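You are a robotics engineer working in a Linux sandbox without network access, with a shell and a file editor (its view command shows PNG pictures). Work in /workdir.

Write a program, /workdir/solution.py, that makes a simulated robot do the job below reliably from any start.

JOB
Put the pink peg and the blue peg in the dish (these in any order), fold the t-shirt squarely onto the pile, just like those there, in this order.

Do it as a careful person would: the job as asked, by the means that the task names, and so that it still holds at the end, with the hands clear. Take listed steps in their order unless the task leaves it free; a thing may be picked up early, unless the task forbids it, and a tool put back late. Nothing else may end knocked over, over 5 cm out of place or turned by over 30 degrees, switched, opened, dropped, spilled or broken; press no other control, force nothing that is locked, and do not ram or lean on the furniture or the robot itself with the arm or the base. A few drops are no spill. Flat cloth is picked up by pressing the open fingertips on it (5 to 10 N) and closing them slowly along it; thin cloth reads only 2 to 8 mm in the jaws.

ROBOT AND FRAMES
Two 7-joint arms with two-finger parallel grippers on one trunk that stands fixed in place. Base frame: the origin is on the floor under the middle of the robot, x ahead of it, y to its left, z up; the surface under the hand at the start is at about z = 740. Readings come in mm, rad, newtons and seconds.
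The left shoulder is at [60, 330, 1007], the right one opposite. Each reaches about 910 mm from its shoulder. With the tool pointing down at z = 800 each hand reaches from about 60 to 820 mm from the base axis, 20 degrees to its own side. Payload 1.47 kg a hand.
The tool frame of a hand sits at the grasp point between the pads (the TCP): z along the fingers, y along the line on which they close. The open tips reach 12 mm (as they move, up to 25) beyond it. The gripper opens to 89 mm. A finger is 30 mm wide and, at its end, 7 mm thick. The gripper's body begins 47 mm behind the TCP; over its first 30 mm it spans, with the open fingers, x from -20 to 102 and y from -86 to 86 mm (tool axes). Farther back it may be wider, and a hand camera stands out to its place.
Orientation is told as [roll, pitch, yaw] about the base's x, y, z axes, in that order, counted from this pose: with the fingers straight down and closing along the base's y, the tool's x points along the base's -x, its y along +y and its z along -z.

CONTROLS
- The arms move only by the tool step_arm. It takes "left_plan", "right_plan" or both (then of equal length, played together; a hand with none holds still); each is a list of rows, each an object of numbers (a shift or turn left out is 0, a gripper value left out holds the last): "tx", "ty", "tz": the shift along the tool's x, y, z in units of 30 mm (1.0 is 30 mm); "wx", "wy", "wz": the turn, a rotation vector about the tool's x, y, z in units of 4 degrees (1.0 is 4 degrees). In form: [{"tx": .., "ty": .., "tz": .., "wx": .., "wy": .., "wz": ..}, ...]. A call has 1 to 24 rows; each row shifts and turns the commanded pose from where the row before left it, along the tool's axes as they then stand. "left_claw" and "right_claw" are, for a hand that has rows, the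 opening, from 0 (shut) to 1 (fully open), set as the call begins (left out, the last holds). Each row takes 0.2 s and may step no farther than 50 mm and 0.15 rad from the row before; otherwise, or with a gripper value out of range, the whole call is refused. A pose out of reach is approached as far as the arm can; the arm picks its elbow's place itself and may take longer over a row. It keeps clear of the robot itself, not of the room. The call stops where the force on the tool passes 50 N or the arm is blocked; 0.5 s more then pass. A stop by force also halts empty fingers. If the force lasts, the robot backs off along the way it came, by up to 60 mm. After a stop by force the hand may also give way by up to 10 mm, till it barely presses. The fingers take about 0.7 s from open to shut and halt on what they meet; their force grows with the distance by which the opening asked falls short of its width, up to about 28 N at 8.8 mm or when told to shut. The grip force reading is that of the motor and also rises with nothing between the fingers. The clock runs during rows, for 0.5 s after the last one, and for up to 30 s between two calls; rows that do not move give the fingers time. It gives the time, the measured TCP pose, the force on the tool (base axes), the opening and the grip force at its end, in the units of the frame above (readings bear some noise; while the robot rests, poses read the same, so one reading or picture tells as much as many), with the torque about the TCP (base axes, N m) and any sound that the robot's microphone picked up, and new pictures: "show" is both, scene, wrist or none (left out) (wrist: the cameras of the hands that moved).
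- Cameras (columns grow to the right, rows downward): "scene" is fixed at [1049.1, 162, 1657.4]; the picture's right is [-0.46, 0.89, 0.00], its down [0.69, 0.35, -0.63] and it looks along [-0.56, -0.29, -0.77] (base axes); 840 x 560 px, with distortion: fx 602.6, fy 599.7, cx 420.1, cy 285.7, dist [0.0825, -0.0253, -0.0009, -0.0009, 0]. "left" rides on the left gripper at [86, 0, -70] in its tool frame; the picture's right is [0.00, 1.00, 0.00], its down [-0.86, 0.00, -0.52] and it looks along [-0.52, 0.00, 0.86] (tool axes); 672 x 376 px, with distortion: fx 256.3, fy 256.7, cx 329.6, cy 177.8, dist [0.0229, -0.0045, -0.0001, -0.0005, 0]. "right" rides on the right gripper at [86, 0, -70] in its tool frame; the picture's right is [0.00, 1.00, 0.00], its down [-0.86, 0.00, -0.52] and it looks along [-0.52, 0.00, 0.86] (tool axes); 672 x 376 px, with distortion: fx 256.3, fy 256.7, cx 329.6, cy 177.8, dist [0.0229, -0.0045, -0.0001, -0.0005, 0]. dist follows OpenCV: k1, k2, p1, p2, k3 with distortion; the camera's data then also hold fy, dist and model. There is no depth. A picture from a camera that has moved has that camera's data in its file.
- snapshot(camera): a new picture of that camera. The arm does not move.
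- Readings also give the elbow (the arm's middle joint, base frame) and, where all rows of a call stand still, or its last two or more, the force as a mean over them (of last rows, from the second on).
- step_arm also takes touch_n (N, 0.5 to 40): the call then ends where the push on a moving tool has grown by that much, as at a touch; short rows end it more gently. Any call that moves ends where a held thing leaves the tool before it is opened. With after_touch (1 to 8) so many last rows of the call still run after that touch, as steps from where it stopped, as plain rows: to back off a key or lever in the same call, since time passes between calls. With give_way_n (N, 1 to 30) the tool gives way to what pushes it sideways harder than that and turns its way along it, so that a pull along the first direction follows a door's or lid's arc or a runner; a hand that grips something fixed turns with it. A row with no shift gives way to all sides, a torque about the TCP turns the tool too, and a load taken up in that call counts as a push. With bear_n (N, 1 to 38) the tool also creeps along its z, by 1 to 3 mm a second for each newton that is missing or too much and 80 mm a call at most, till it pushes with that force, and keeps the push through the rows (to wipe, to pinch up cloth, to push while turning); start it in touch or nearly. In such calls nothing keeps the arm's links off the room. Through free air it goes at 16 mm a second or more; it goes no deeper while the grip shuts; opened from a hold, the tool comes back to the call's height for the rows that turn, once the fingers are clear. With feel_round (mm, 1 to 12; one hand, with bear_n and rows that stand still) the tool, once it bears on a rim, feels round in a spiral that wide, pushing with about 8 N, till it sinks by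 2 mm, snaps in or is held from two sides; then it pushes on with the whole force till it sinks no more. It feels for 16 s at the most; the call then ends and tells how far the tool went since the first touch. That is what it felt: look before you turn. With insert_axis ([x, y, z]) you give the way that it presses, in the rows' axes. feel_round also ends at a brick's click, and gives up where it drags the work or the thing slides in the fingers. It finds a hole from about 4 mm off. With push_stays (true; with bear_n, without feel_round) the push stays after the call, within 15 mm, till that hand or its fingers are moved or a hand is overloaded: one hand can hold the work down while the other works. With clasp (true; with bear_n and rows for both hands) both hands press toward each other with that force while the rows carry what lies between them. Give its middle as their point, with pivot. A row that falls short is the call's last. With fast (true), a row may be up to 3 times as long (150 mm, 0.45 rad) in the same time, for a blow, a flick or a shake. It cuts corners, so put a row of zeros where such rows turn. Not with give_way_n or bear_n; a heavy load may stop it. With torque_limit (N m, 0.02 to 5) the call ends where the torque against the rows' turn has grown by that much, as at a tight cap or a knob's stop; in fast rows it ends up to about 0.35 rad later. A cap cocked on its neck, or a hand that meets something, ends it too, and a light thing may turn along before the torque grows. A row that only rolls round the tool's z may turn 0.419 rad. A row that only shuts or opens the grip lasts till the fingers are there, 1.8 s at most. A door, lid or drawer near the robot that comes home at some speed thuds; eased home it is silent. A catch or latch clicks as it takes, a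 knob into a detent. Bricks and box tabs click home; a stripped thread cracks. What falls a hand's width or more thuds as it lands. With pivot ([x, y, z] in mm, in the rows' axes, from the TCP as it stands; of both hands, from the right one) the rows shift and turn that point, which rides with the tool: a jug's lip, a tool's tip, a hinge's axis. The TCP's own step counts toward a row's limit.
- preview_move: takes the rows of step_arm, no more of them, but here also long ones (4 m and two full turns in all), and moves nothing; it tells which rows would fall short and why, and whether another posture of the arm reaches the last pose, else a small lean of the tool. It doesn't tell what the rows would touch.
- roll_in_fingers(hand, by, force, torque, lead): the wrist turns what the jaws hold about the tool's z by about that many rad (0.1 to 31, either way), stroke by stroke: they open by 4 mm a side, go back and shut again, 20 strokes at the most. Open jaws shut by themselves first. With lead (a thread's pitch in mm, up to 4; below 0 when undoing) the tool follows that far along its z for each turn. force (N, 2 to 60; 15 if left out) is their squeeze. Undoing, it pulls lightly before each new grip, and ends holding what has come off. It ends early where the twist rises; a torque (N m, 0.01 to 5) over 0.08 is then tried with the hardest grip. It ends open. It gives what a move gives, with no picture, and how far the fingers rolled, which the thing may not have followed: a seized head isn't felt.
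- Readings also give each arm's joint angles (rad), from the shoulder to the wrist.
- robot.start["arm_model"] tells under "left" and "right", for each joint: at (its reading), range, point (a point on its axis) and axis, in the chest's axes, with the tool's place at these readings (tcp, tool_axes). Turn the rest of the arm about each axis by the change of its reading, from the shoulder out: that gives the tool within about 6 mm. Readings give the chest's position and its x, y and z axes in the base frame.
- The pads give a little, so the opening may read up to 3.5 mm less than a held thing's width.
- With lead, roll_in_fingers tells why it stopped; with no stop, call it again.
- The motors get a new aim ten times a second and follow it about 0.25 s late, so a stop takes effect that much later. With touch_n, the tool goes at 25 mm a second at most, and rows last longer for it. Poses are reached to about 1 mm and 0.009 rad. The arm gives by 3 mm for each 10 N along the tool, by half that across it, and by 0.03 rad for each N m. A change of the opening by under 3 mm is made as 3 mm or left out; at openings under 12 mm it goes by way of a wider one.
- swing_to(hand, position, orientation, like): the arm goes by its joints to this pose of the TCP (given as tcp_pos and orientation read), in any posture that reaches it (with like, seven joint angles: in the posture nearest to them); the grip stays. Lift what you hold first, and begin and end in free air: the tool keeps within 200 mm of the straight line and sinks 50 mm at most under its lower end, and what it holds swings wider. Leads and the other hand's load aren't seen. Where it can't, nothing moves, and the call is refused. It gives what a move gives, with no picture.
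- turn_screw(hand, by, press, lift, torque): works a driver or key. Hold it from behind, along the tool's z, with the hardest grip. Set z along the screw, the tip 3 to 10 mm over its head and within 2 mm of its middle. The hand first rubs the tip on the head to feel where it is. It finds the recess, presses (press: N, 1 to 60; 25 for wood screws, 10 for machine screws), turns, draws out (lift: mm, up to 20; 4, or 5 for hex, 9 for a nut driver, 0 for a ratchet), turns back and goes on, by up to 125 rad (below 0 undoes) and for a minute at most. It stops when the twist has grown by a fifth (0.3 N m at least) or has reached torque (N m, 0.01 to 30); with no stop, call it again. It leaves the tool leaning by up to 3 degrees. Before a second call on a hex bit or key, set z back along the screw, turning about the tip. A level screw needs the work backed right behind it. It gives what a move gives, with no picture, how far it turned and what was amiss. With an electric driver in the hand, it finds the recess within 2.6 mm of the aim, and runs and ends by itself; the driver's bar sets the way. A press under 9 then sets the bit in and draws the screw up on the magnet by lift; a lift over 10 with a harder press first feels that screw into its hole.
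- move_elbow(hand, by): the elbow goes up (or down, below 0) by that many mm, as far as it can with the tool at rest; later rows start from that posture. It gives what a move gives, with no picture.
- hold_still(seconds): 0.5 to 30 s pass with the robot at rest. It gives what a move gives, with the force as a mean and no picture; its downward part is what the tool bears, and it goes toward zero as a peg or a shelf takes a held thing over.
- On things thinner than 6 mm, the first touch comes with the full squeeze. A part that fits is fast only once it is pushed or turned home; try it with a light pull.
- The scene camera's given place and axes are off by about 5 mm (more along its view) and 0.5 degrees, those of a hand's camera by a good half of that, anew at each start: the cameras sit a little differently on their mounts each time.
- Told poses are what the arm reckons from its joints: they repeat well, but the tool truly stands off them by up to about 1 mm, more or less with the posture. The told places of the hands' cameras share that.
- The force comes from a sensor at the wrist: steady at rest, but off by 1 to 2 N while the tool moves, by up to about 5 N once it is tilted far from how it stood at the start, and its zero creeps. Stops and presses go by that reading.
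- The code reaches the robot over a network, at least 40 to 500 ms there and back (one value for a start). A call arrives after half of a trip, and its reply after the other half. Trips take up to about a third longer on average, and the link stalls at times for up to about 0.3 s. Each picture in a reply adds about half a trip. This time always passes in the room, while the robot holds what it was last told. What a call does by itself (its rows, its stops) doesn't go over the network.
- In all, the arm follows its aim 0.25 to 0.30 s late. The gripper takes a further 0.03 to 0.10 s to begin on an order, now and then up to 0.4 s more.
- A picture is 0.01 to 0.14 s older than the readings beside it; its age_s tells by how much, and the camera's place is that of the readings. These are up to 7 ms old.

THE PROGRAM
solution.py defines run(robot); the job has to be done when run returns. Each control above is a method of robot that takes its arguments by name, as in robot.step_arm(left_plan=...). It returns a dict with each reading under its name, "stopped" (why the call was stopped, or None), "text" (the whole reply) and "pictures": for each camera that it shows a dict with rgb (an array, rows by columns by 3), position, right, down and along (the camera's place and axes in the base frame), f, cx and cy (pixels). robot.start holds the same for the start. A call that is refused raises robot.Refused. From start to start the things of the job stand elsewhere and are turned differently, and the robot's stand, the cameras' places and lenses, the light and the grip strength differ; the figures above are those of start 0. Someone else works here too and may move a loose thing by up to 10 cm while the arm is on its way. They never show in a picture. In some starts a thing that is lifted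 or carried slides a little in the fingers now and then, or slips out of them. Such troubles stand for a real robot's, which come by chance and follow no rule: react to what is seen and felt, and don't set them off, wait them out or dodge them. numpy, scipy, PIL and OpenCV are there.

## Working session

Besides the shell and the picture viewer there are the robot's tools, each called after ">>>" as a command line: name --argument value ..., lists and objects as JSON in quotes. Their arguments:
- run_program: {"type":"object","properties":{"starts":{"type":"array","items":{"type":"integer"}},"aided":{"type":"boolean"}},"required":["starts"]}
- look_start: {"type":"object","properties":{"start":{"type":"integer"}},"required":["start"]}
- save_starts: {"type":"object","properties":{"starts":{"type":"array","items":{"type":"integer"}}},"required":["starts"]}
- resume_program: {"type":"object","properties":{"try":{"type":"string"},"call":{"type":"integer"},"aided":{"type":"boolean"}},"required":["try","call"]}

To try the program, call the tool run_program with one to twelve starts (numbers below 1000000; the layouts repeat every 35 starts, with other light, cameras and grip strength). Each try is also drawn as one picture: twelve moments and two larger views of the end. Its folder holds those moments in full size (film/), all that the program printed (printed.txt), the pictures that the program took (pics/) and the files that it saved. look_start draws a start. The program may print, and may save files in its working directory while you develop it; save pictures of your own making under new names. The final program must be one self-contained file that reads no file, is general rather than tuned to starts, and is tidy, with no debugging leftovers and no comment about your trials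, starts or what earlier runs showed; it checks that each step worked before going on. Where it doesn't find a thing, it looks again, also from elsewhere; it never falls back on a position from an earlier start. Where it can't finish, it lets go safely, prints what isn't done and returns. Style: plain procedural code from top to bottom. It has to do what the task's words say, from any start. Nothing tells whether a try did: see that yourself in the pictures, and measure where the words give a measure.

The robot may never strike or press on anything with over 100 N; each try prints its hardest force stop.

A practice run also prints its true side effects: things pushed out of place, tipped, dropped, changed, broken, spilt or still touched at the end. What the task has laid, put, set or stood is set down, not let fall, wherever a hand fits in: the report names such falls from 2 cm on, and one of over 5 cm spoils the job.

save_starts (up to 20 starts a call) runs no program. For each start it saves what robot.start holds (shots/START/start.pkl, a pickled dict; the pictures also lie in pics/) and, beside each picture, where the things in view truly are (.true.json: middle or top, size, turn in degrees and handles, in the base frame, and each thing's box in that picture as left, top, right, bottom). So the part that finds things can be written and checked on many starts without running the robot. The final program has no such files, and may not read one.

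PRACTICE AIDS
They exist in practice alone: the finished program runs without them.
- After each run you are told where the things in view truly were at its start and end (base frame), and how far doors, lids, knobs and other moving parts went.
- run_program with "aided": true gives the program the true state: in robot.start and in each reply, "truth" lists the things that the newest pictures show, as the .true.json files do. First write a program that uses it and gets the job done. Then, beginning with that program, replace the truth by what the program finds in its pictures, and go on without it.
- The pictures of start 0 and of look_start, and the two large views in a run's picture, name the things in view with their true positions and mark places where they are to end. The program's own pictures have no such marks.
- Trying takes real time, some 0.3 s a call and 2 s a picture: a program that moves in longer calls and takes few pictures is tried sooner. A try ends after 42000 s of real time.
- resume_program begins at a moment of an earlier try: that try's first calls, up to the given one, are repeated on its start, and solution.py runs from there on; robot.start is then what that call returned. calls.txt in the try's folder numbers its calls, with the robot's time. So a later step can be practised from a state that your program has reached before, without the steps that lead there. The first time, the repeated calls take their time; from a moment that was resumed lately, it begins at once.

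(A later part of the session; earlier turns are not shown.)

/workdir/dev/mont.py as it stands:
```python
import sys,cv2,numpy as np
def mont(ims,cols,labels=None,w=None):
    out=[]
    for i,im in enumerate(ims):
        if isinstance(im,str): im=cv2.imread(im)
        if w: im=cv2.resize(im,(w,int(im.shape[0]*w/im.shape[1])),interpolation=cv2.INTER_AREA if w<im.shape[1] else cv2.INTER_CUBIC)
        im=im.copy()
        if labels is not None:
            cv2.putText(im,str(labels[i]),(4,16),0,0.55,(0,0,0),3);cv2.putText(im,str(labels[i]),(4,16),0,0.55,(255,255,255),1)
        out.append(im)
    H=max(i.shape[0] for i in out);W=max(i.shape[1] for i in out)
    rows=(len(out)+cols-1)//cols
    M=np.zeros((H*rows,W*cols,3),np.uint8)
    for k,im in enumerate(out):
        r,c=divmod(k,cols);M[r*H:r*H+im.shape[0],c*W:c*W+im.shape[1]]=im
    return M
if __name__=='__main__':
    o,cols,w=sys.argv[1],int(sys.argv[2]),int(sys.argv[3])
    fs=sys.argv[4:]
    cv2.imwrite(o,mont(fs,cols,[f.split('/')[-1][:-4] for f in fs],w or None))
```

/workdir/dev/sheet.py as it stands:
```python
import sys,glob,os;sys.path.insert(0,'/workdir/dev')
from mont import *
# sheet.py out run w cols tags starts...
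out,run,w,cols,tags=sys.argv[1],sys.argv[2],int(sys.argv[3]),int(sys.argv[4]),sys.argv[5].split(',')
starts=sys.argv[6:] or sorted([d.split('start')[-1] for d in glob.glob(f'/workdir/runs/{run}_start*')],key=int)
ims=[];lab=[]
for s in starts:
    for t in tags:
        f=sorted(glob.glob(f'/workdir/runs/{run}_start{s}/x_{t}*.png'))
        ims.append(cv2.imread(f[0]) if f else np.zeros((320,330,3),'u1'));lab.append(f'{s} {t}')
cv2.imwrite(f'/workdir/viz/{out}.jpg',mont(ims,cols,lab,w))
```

View /workdir/viz/a.jpg

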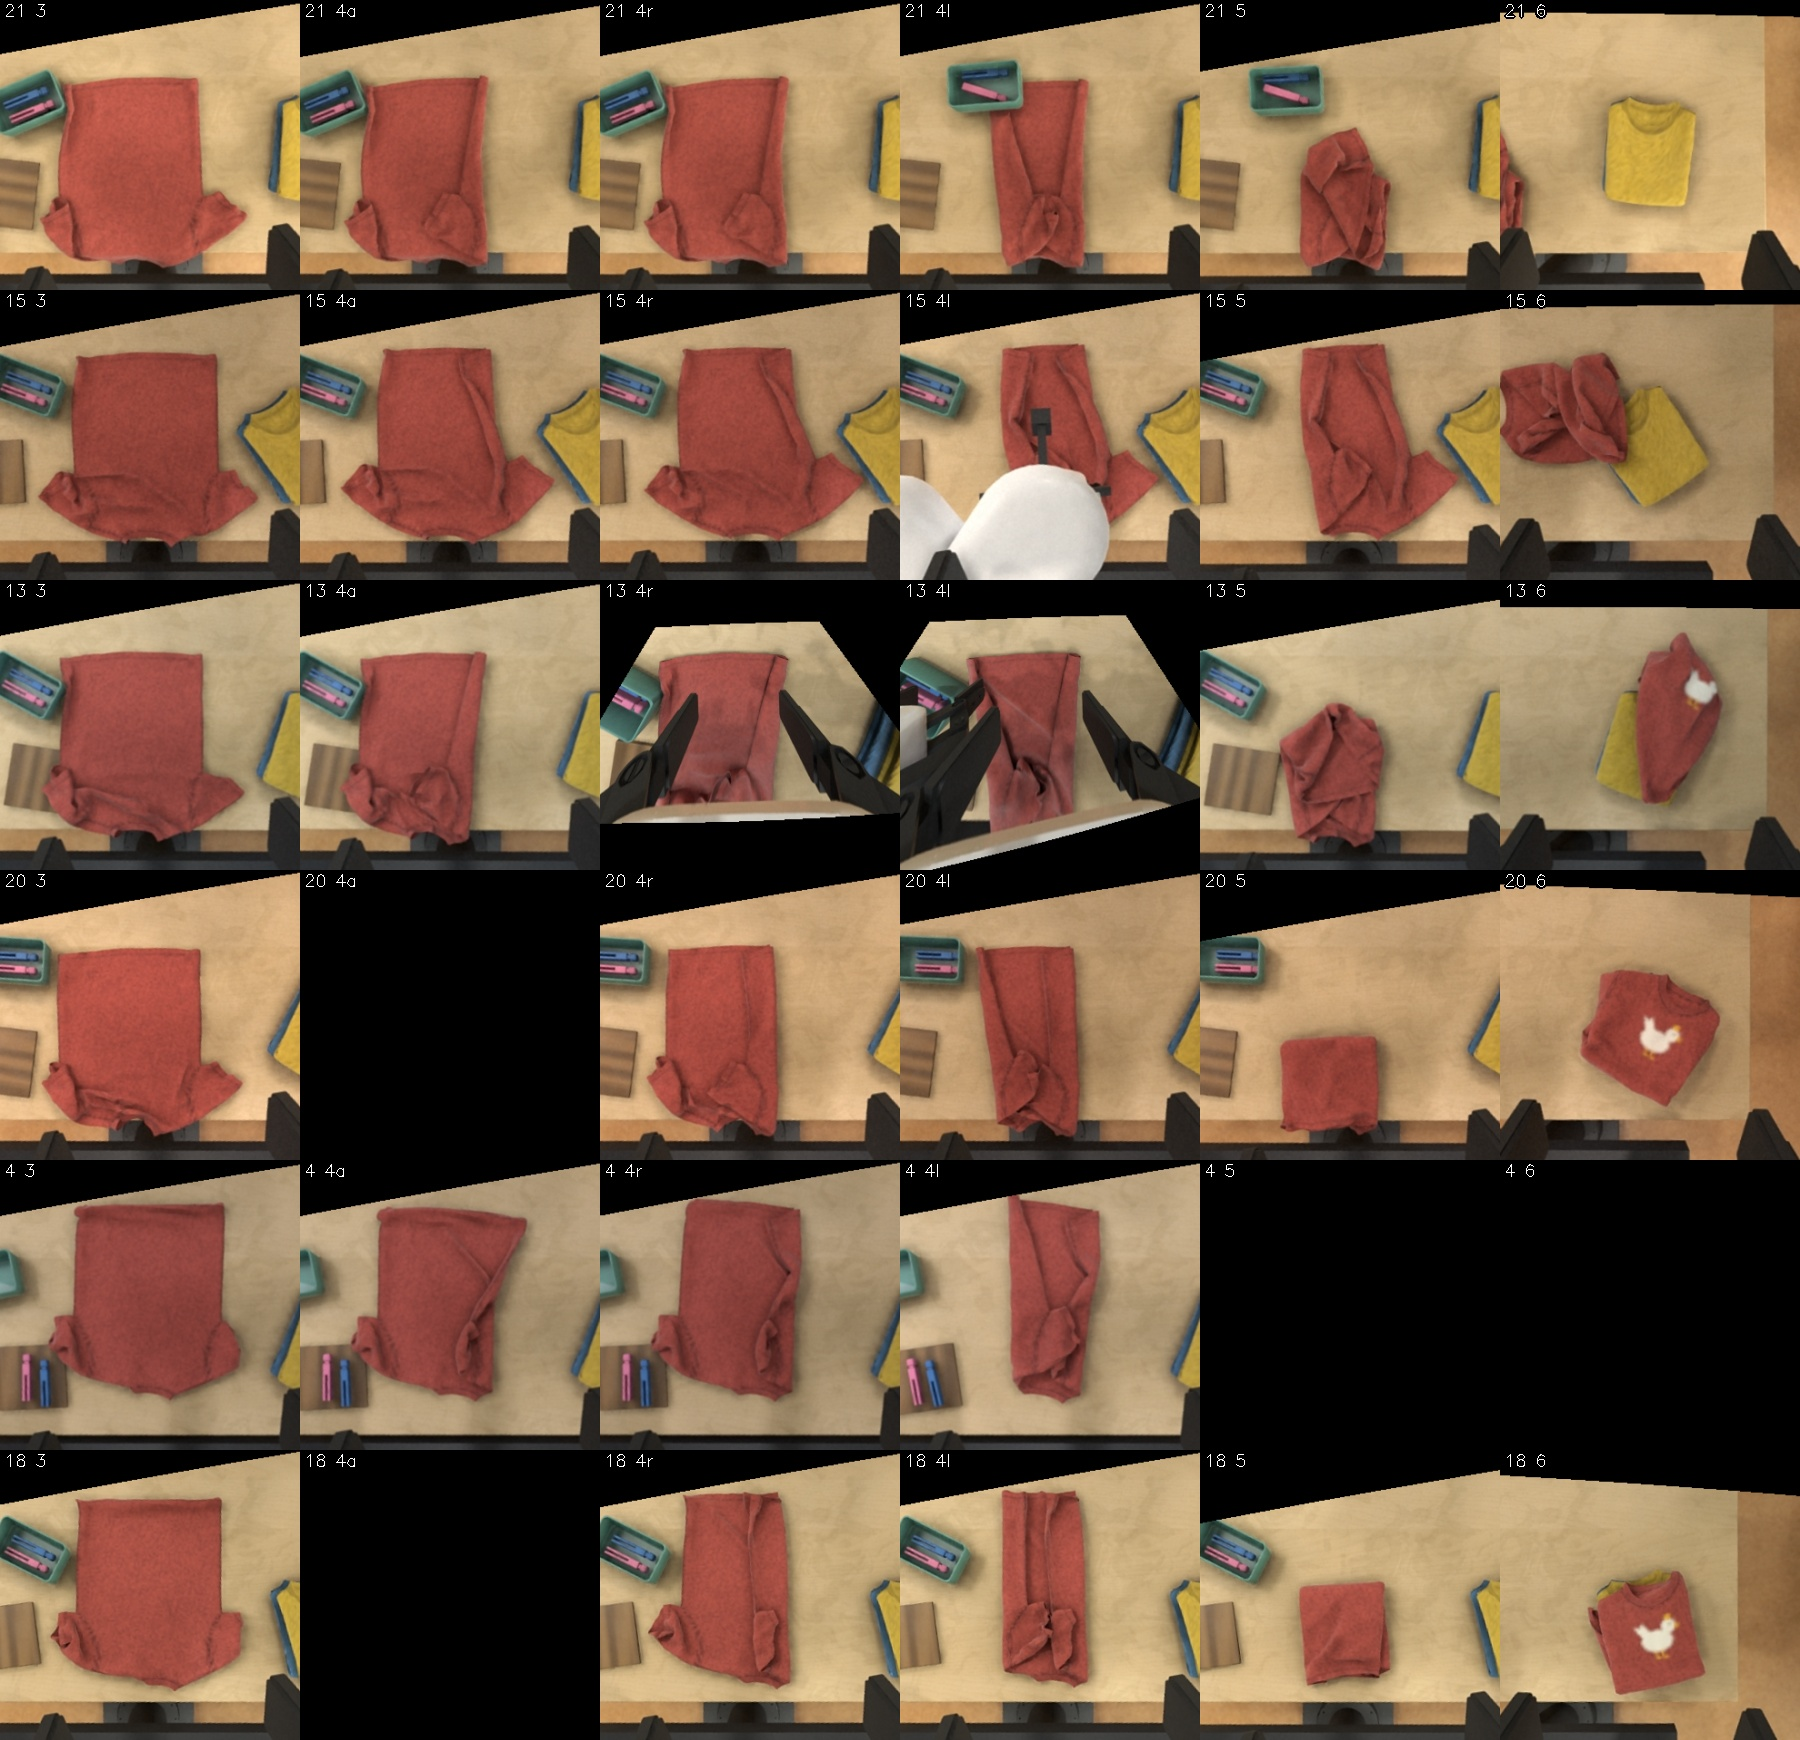

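```bash
cd /workdir
python dev/sheet.py a 008 600 3 2,3,4r,4l,5,6 18; awk '/PEEK 2F/{f=1} f' runs/008_start18/log.txt | grep -v snap | sed 's/stopped in row.*/STOP/; s/real=[0-9]* //' | cut -c1-170 | awk 'NR<12 || NR>42'
```

```text
PEEK 2F
TRUE [[630, 162, 748], [635, -151, 742], [378, -244, 746], [381, 199, 765]] [486.0, -18.0, 746.0] 0.6 780.0
#73 step t=120.5 l [622, 146, 853, 91, 0, 0] F[-0.1, 0.6, 0.4] w44.0 r [623, -136, 854, -89, 0, 0] F[0.1, 0.2, -0.3] w44.4  
#74 step t=121.8 l [620, 145, 786, 91, 0, 0] F[0.0, 0.5, 0.7] w44.0 r [626, -135, 785, -89, 0, 0] F[0.4, 0.5, -0.3] w44.4  
#75 step t=123.7 l [620, 145, 766, 91, 0, 0] F[-0.4, 0.3, 1.2] w44.0 STOP
#76 step t=125.8 r [625, -134, 765, -89, 0, 0] F[0.5, 0.1, 0.9] w44.4 STOP
#77 step t=126.7 l [621, 145, 766, 91, 0, 0] F[-0.8, 0.4, 3.0] w44.0 r [625, -134, 764, -89, 0, 0] F[0.1, -0.2, 3.7] w44.4  
#78 step t=128.0 l [621, 144, 767, 91, 0, 0] F[-1.1, 0.2, 5.3] w3.2 r [625, -134, 765, -89, 0, 0] F[-0.3, 0.8, 4.7] w3.6  
#79 step t=133.5 l [552, 122, 884, 90, 0, 0] F[-0.6, 0.2, 0.5] w3.2 r [552, -163, 884, -90, 0, 0] F[0.4, 0.2, -0.7] w3.6  
#80 step t=135.8 l [660, 123, 776, 90, 0, 0] F[-0.2, 0.2, 0.2] w3.2 r [659, -162, 774, -90, 0, 0] F[0.3, 0.5, -0.3] w3.6  
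#81 step t=138.0 l [660, 123, 775, 90, 0, 0] F[-0.1, 0.6, 0.4] w34.0 r [659, -162, 774, -90, 0, 0] F[0.1, 0.1, -0.4] w33.5  
TRUE [[695, 34, 756], [683, -38, 766], [365, -45, 749], [389, -28, 772]] [280.0, -30.0, 742.0] 0.5 784.0
STRIP [483.1, -10.1] 432.9 188.1 0.3
#108 step t=188.8 l [688, 56, 852, 90, 0, 0] F[-0.2, 0.5, 0.0] w44.4 r [690, -76, 853, -90, 0, 0] F[0.0, 0.1, -0.6] w43.6  
#109 step t=190.1 l [689, 57, 786, 90, 0, 0] F[-0.3, 0.5, 0.1] w44.4 r [690, -74, 786, -90, 0, 0] F[0.2, 0.6, -0.4] w43.6  
#110 step t=192.0 l [689, 56, 768, 90, 0, 0] F[-0.3, 0.7, 1.4] w44.4 STOP
#111 step t=193.9 r [690, -73, 767, -90, 0, 0] F[0.0, 0.2, 1.6] w43.6 STOP
#112 step t=194.9 l [689, 56, 768, 90, 0, 0] F[0.0, 0.6, 2.5] w44.4 r [690, -74, 766, -90, 0, 0] F[-0.2, 0.0, 3.8] w43.6  
#113 step t=196.2 l [690, 56, 770, 90, 0, 0] F[-1.6, 0.5, 5.1] w4.4 r [690, -73, 767, -90, 0, 0] F[0.1, 0.3, 3.9] w2.8  
#114 step t=200.5 l [297, 54, 775, 90, 0, 0] F[0.1, 0.2, 2.2] w4.4 r [298, -75, 776, -90, 0, 0] F[0.7, 0.1, 1.3] w2.8  
#115 step t=201.8 l [297, 55, 774, 90, 0, 0] F[-0.7, 0.6, 0.7] w34.0 r [298, -76, 775, -90, 0, 0] F[-0.1, 0.4, 0.0] w33.5  
#116 step t=203.3 l [265, 54, 848, 90, 0, 0] F[-0.4, 0.3, -0.1] w34.4 r [266, -76, 849, -90, 0, 0] F[0.5, 0.1, -0.5] w33.5  
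#117 step t=205.6 l [370, 398, 1183, 15, 19, 5] F[-1.1, 0.8, 0.2] w88.8 r [302, -38, 1209, 10, 27, 4] F[-0.3, 0.8, 0.1] w88.8  
PEEK 5packet
TRUE [[275, 29, 743], [300, -41, 743], [387, -45, 749], [389, -27, 766]] [303.0, -36.0, 741.0] 0.3 778.0
PACKET [386.1, -9.4] 218.4 191.4 4.5
#119 step t=208.9 l [370, 400, 1180, 15, 19, 5] F[-1.0, 0.7, 0.5] w88.8 r [301, -388, 1120, -5, 28, -2] F[-0.2, 1.3, 0.0] w88.8  
#121 step t=211.9 l [486, 54, 853, 91, 0, 0] F[-0.2, 0.3, 0.2] w44.4 r [485, -71, 853, -89, 0, 0] F[0.0, -0.1, -0.5] w44.4  
#122 step t=213.2 l [486, 53, 793, 91, 0, 0] F[-0.5, 0.6, 0.1] w44.0 r [486, -71, 794, -90, 0, 0] F[-0.2, 0.1, -0.4] w44.4  
#123 step t=215.3 l [485, 53, 773, 90, 0, 0] F[-0.2, 0.1, 1.8] w44.4 STOP
#124 step t=217.3 r [486, -71, 776, -90, 0, 0] F[0.0, 0.4, 1.7] w44.4 STOP
#125 step t=218.2 l [485, 53, 772, 90, 0, 0] F[-0.2, 0.6, 3.5] w44.4 r [486, -71, 774, -90, 0, 0] F[-0.3, 0.1, 3.8] w44.4  
#126 step t=219.5 l [486, 51, 775, 90, 0, 0] F[-1.3, -0.3, 7.1] w5.6 r [486, -70, 775, -90, 0, 0] F[0.3, 0.8, 4.8] w8.0  
#127 step t=223.1 l [397, 54, 1083, 90, 0, 0] F[-0.3, -0.3, -0.8] w5.6 r [397, -71, 1082, -90, 0, 0] F[0.1, 1.1, -0.8] w7.2  
#128 step t=228.7 l [338, -345, 857, 105, 4, -9] F[0.0, 0.1, -0.1] w5.2 r [370, -470, 858, -76, 0, 0] F[-0.1, 0.7, -0.6] w7.2  
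#129 step t=229.9 l [286, -359, 828, 105, 3, -7] F[0.8, 0.3, 2.3] w5.2 r [315, -484, 827, -76, 0, 0] F[0.2, 0.7, 0.0] w7.6  
#130 step t=231.2 l [284, -360, 826, 105, 3, -7] F[-0.6, 0.4, -0.2] w44.4 r [316, -484, 827, -76, 0, 0] F[0.2, 0.3, -0.4] w43.2  
#131 step t=232.8 l [253, -368, 902, 105, 2, -7] F[-0.5, 0.3, 0.3] w44.4 r [284, -492, 901, -75, 0, 0] F[0.1, 0.0, -0.4] w43.6  
#132 step t=237.4 l [369, 399, 1182, 15, 19, 5] F[-0.9, 0.6, 0.1] w88.8 r [323, -390, 1210, -4, 28, -2] F[0.0, 0.8, 0.0] w88.8  
PEEK 6end
TRUE [[437, -273, 781], [469, -397, 786], [397, -429, 808], [397, -410, 794]] [485.0, -406.0, 783.0] 0.3 818.0
```

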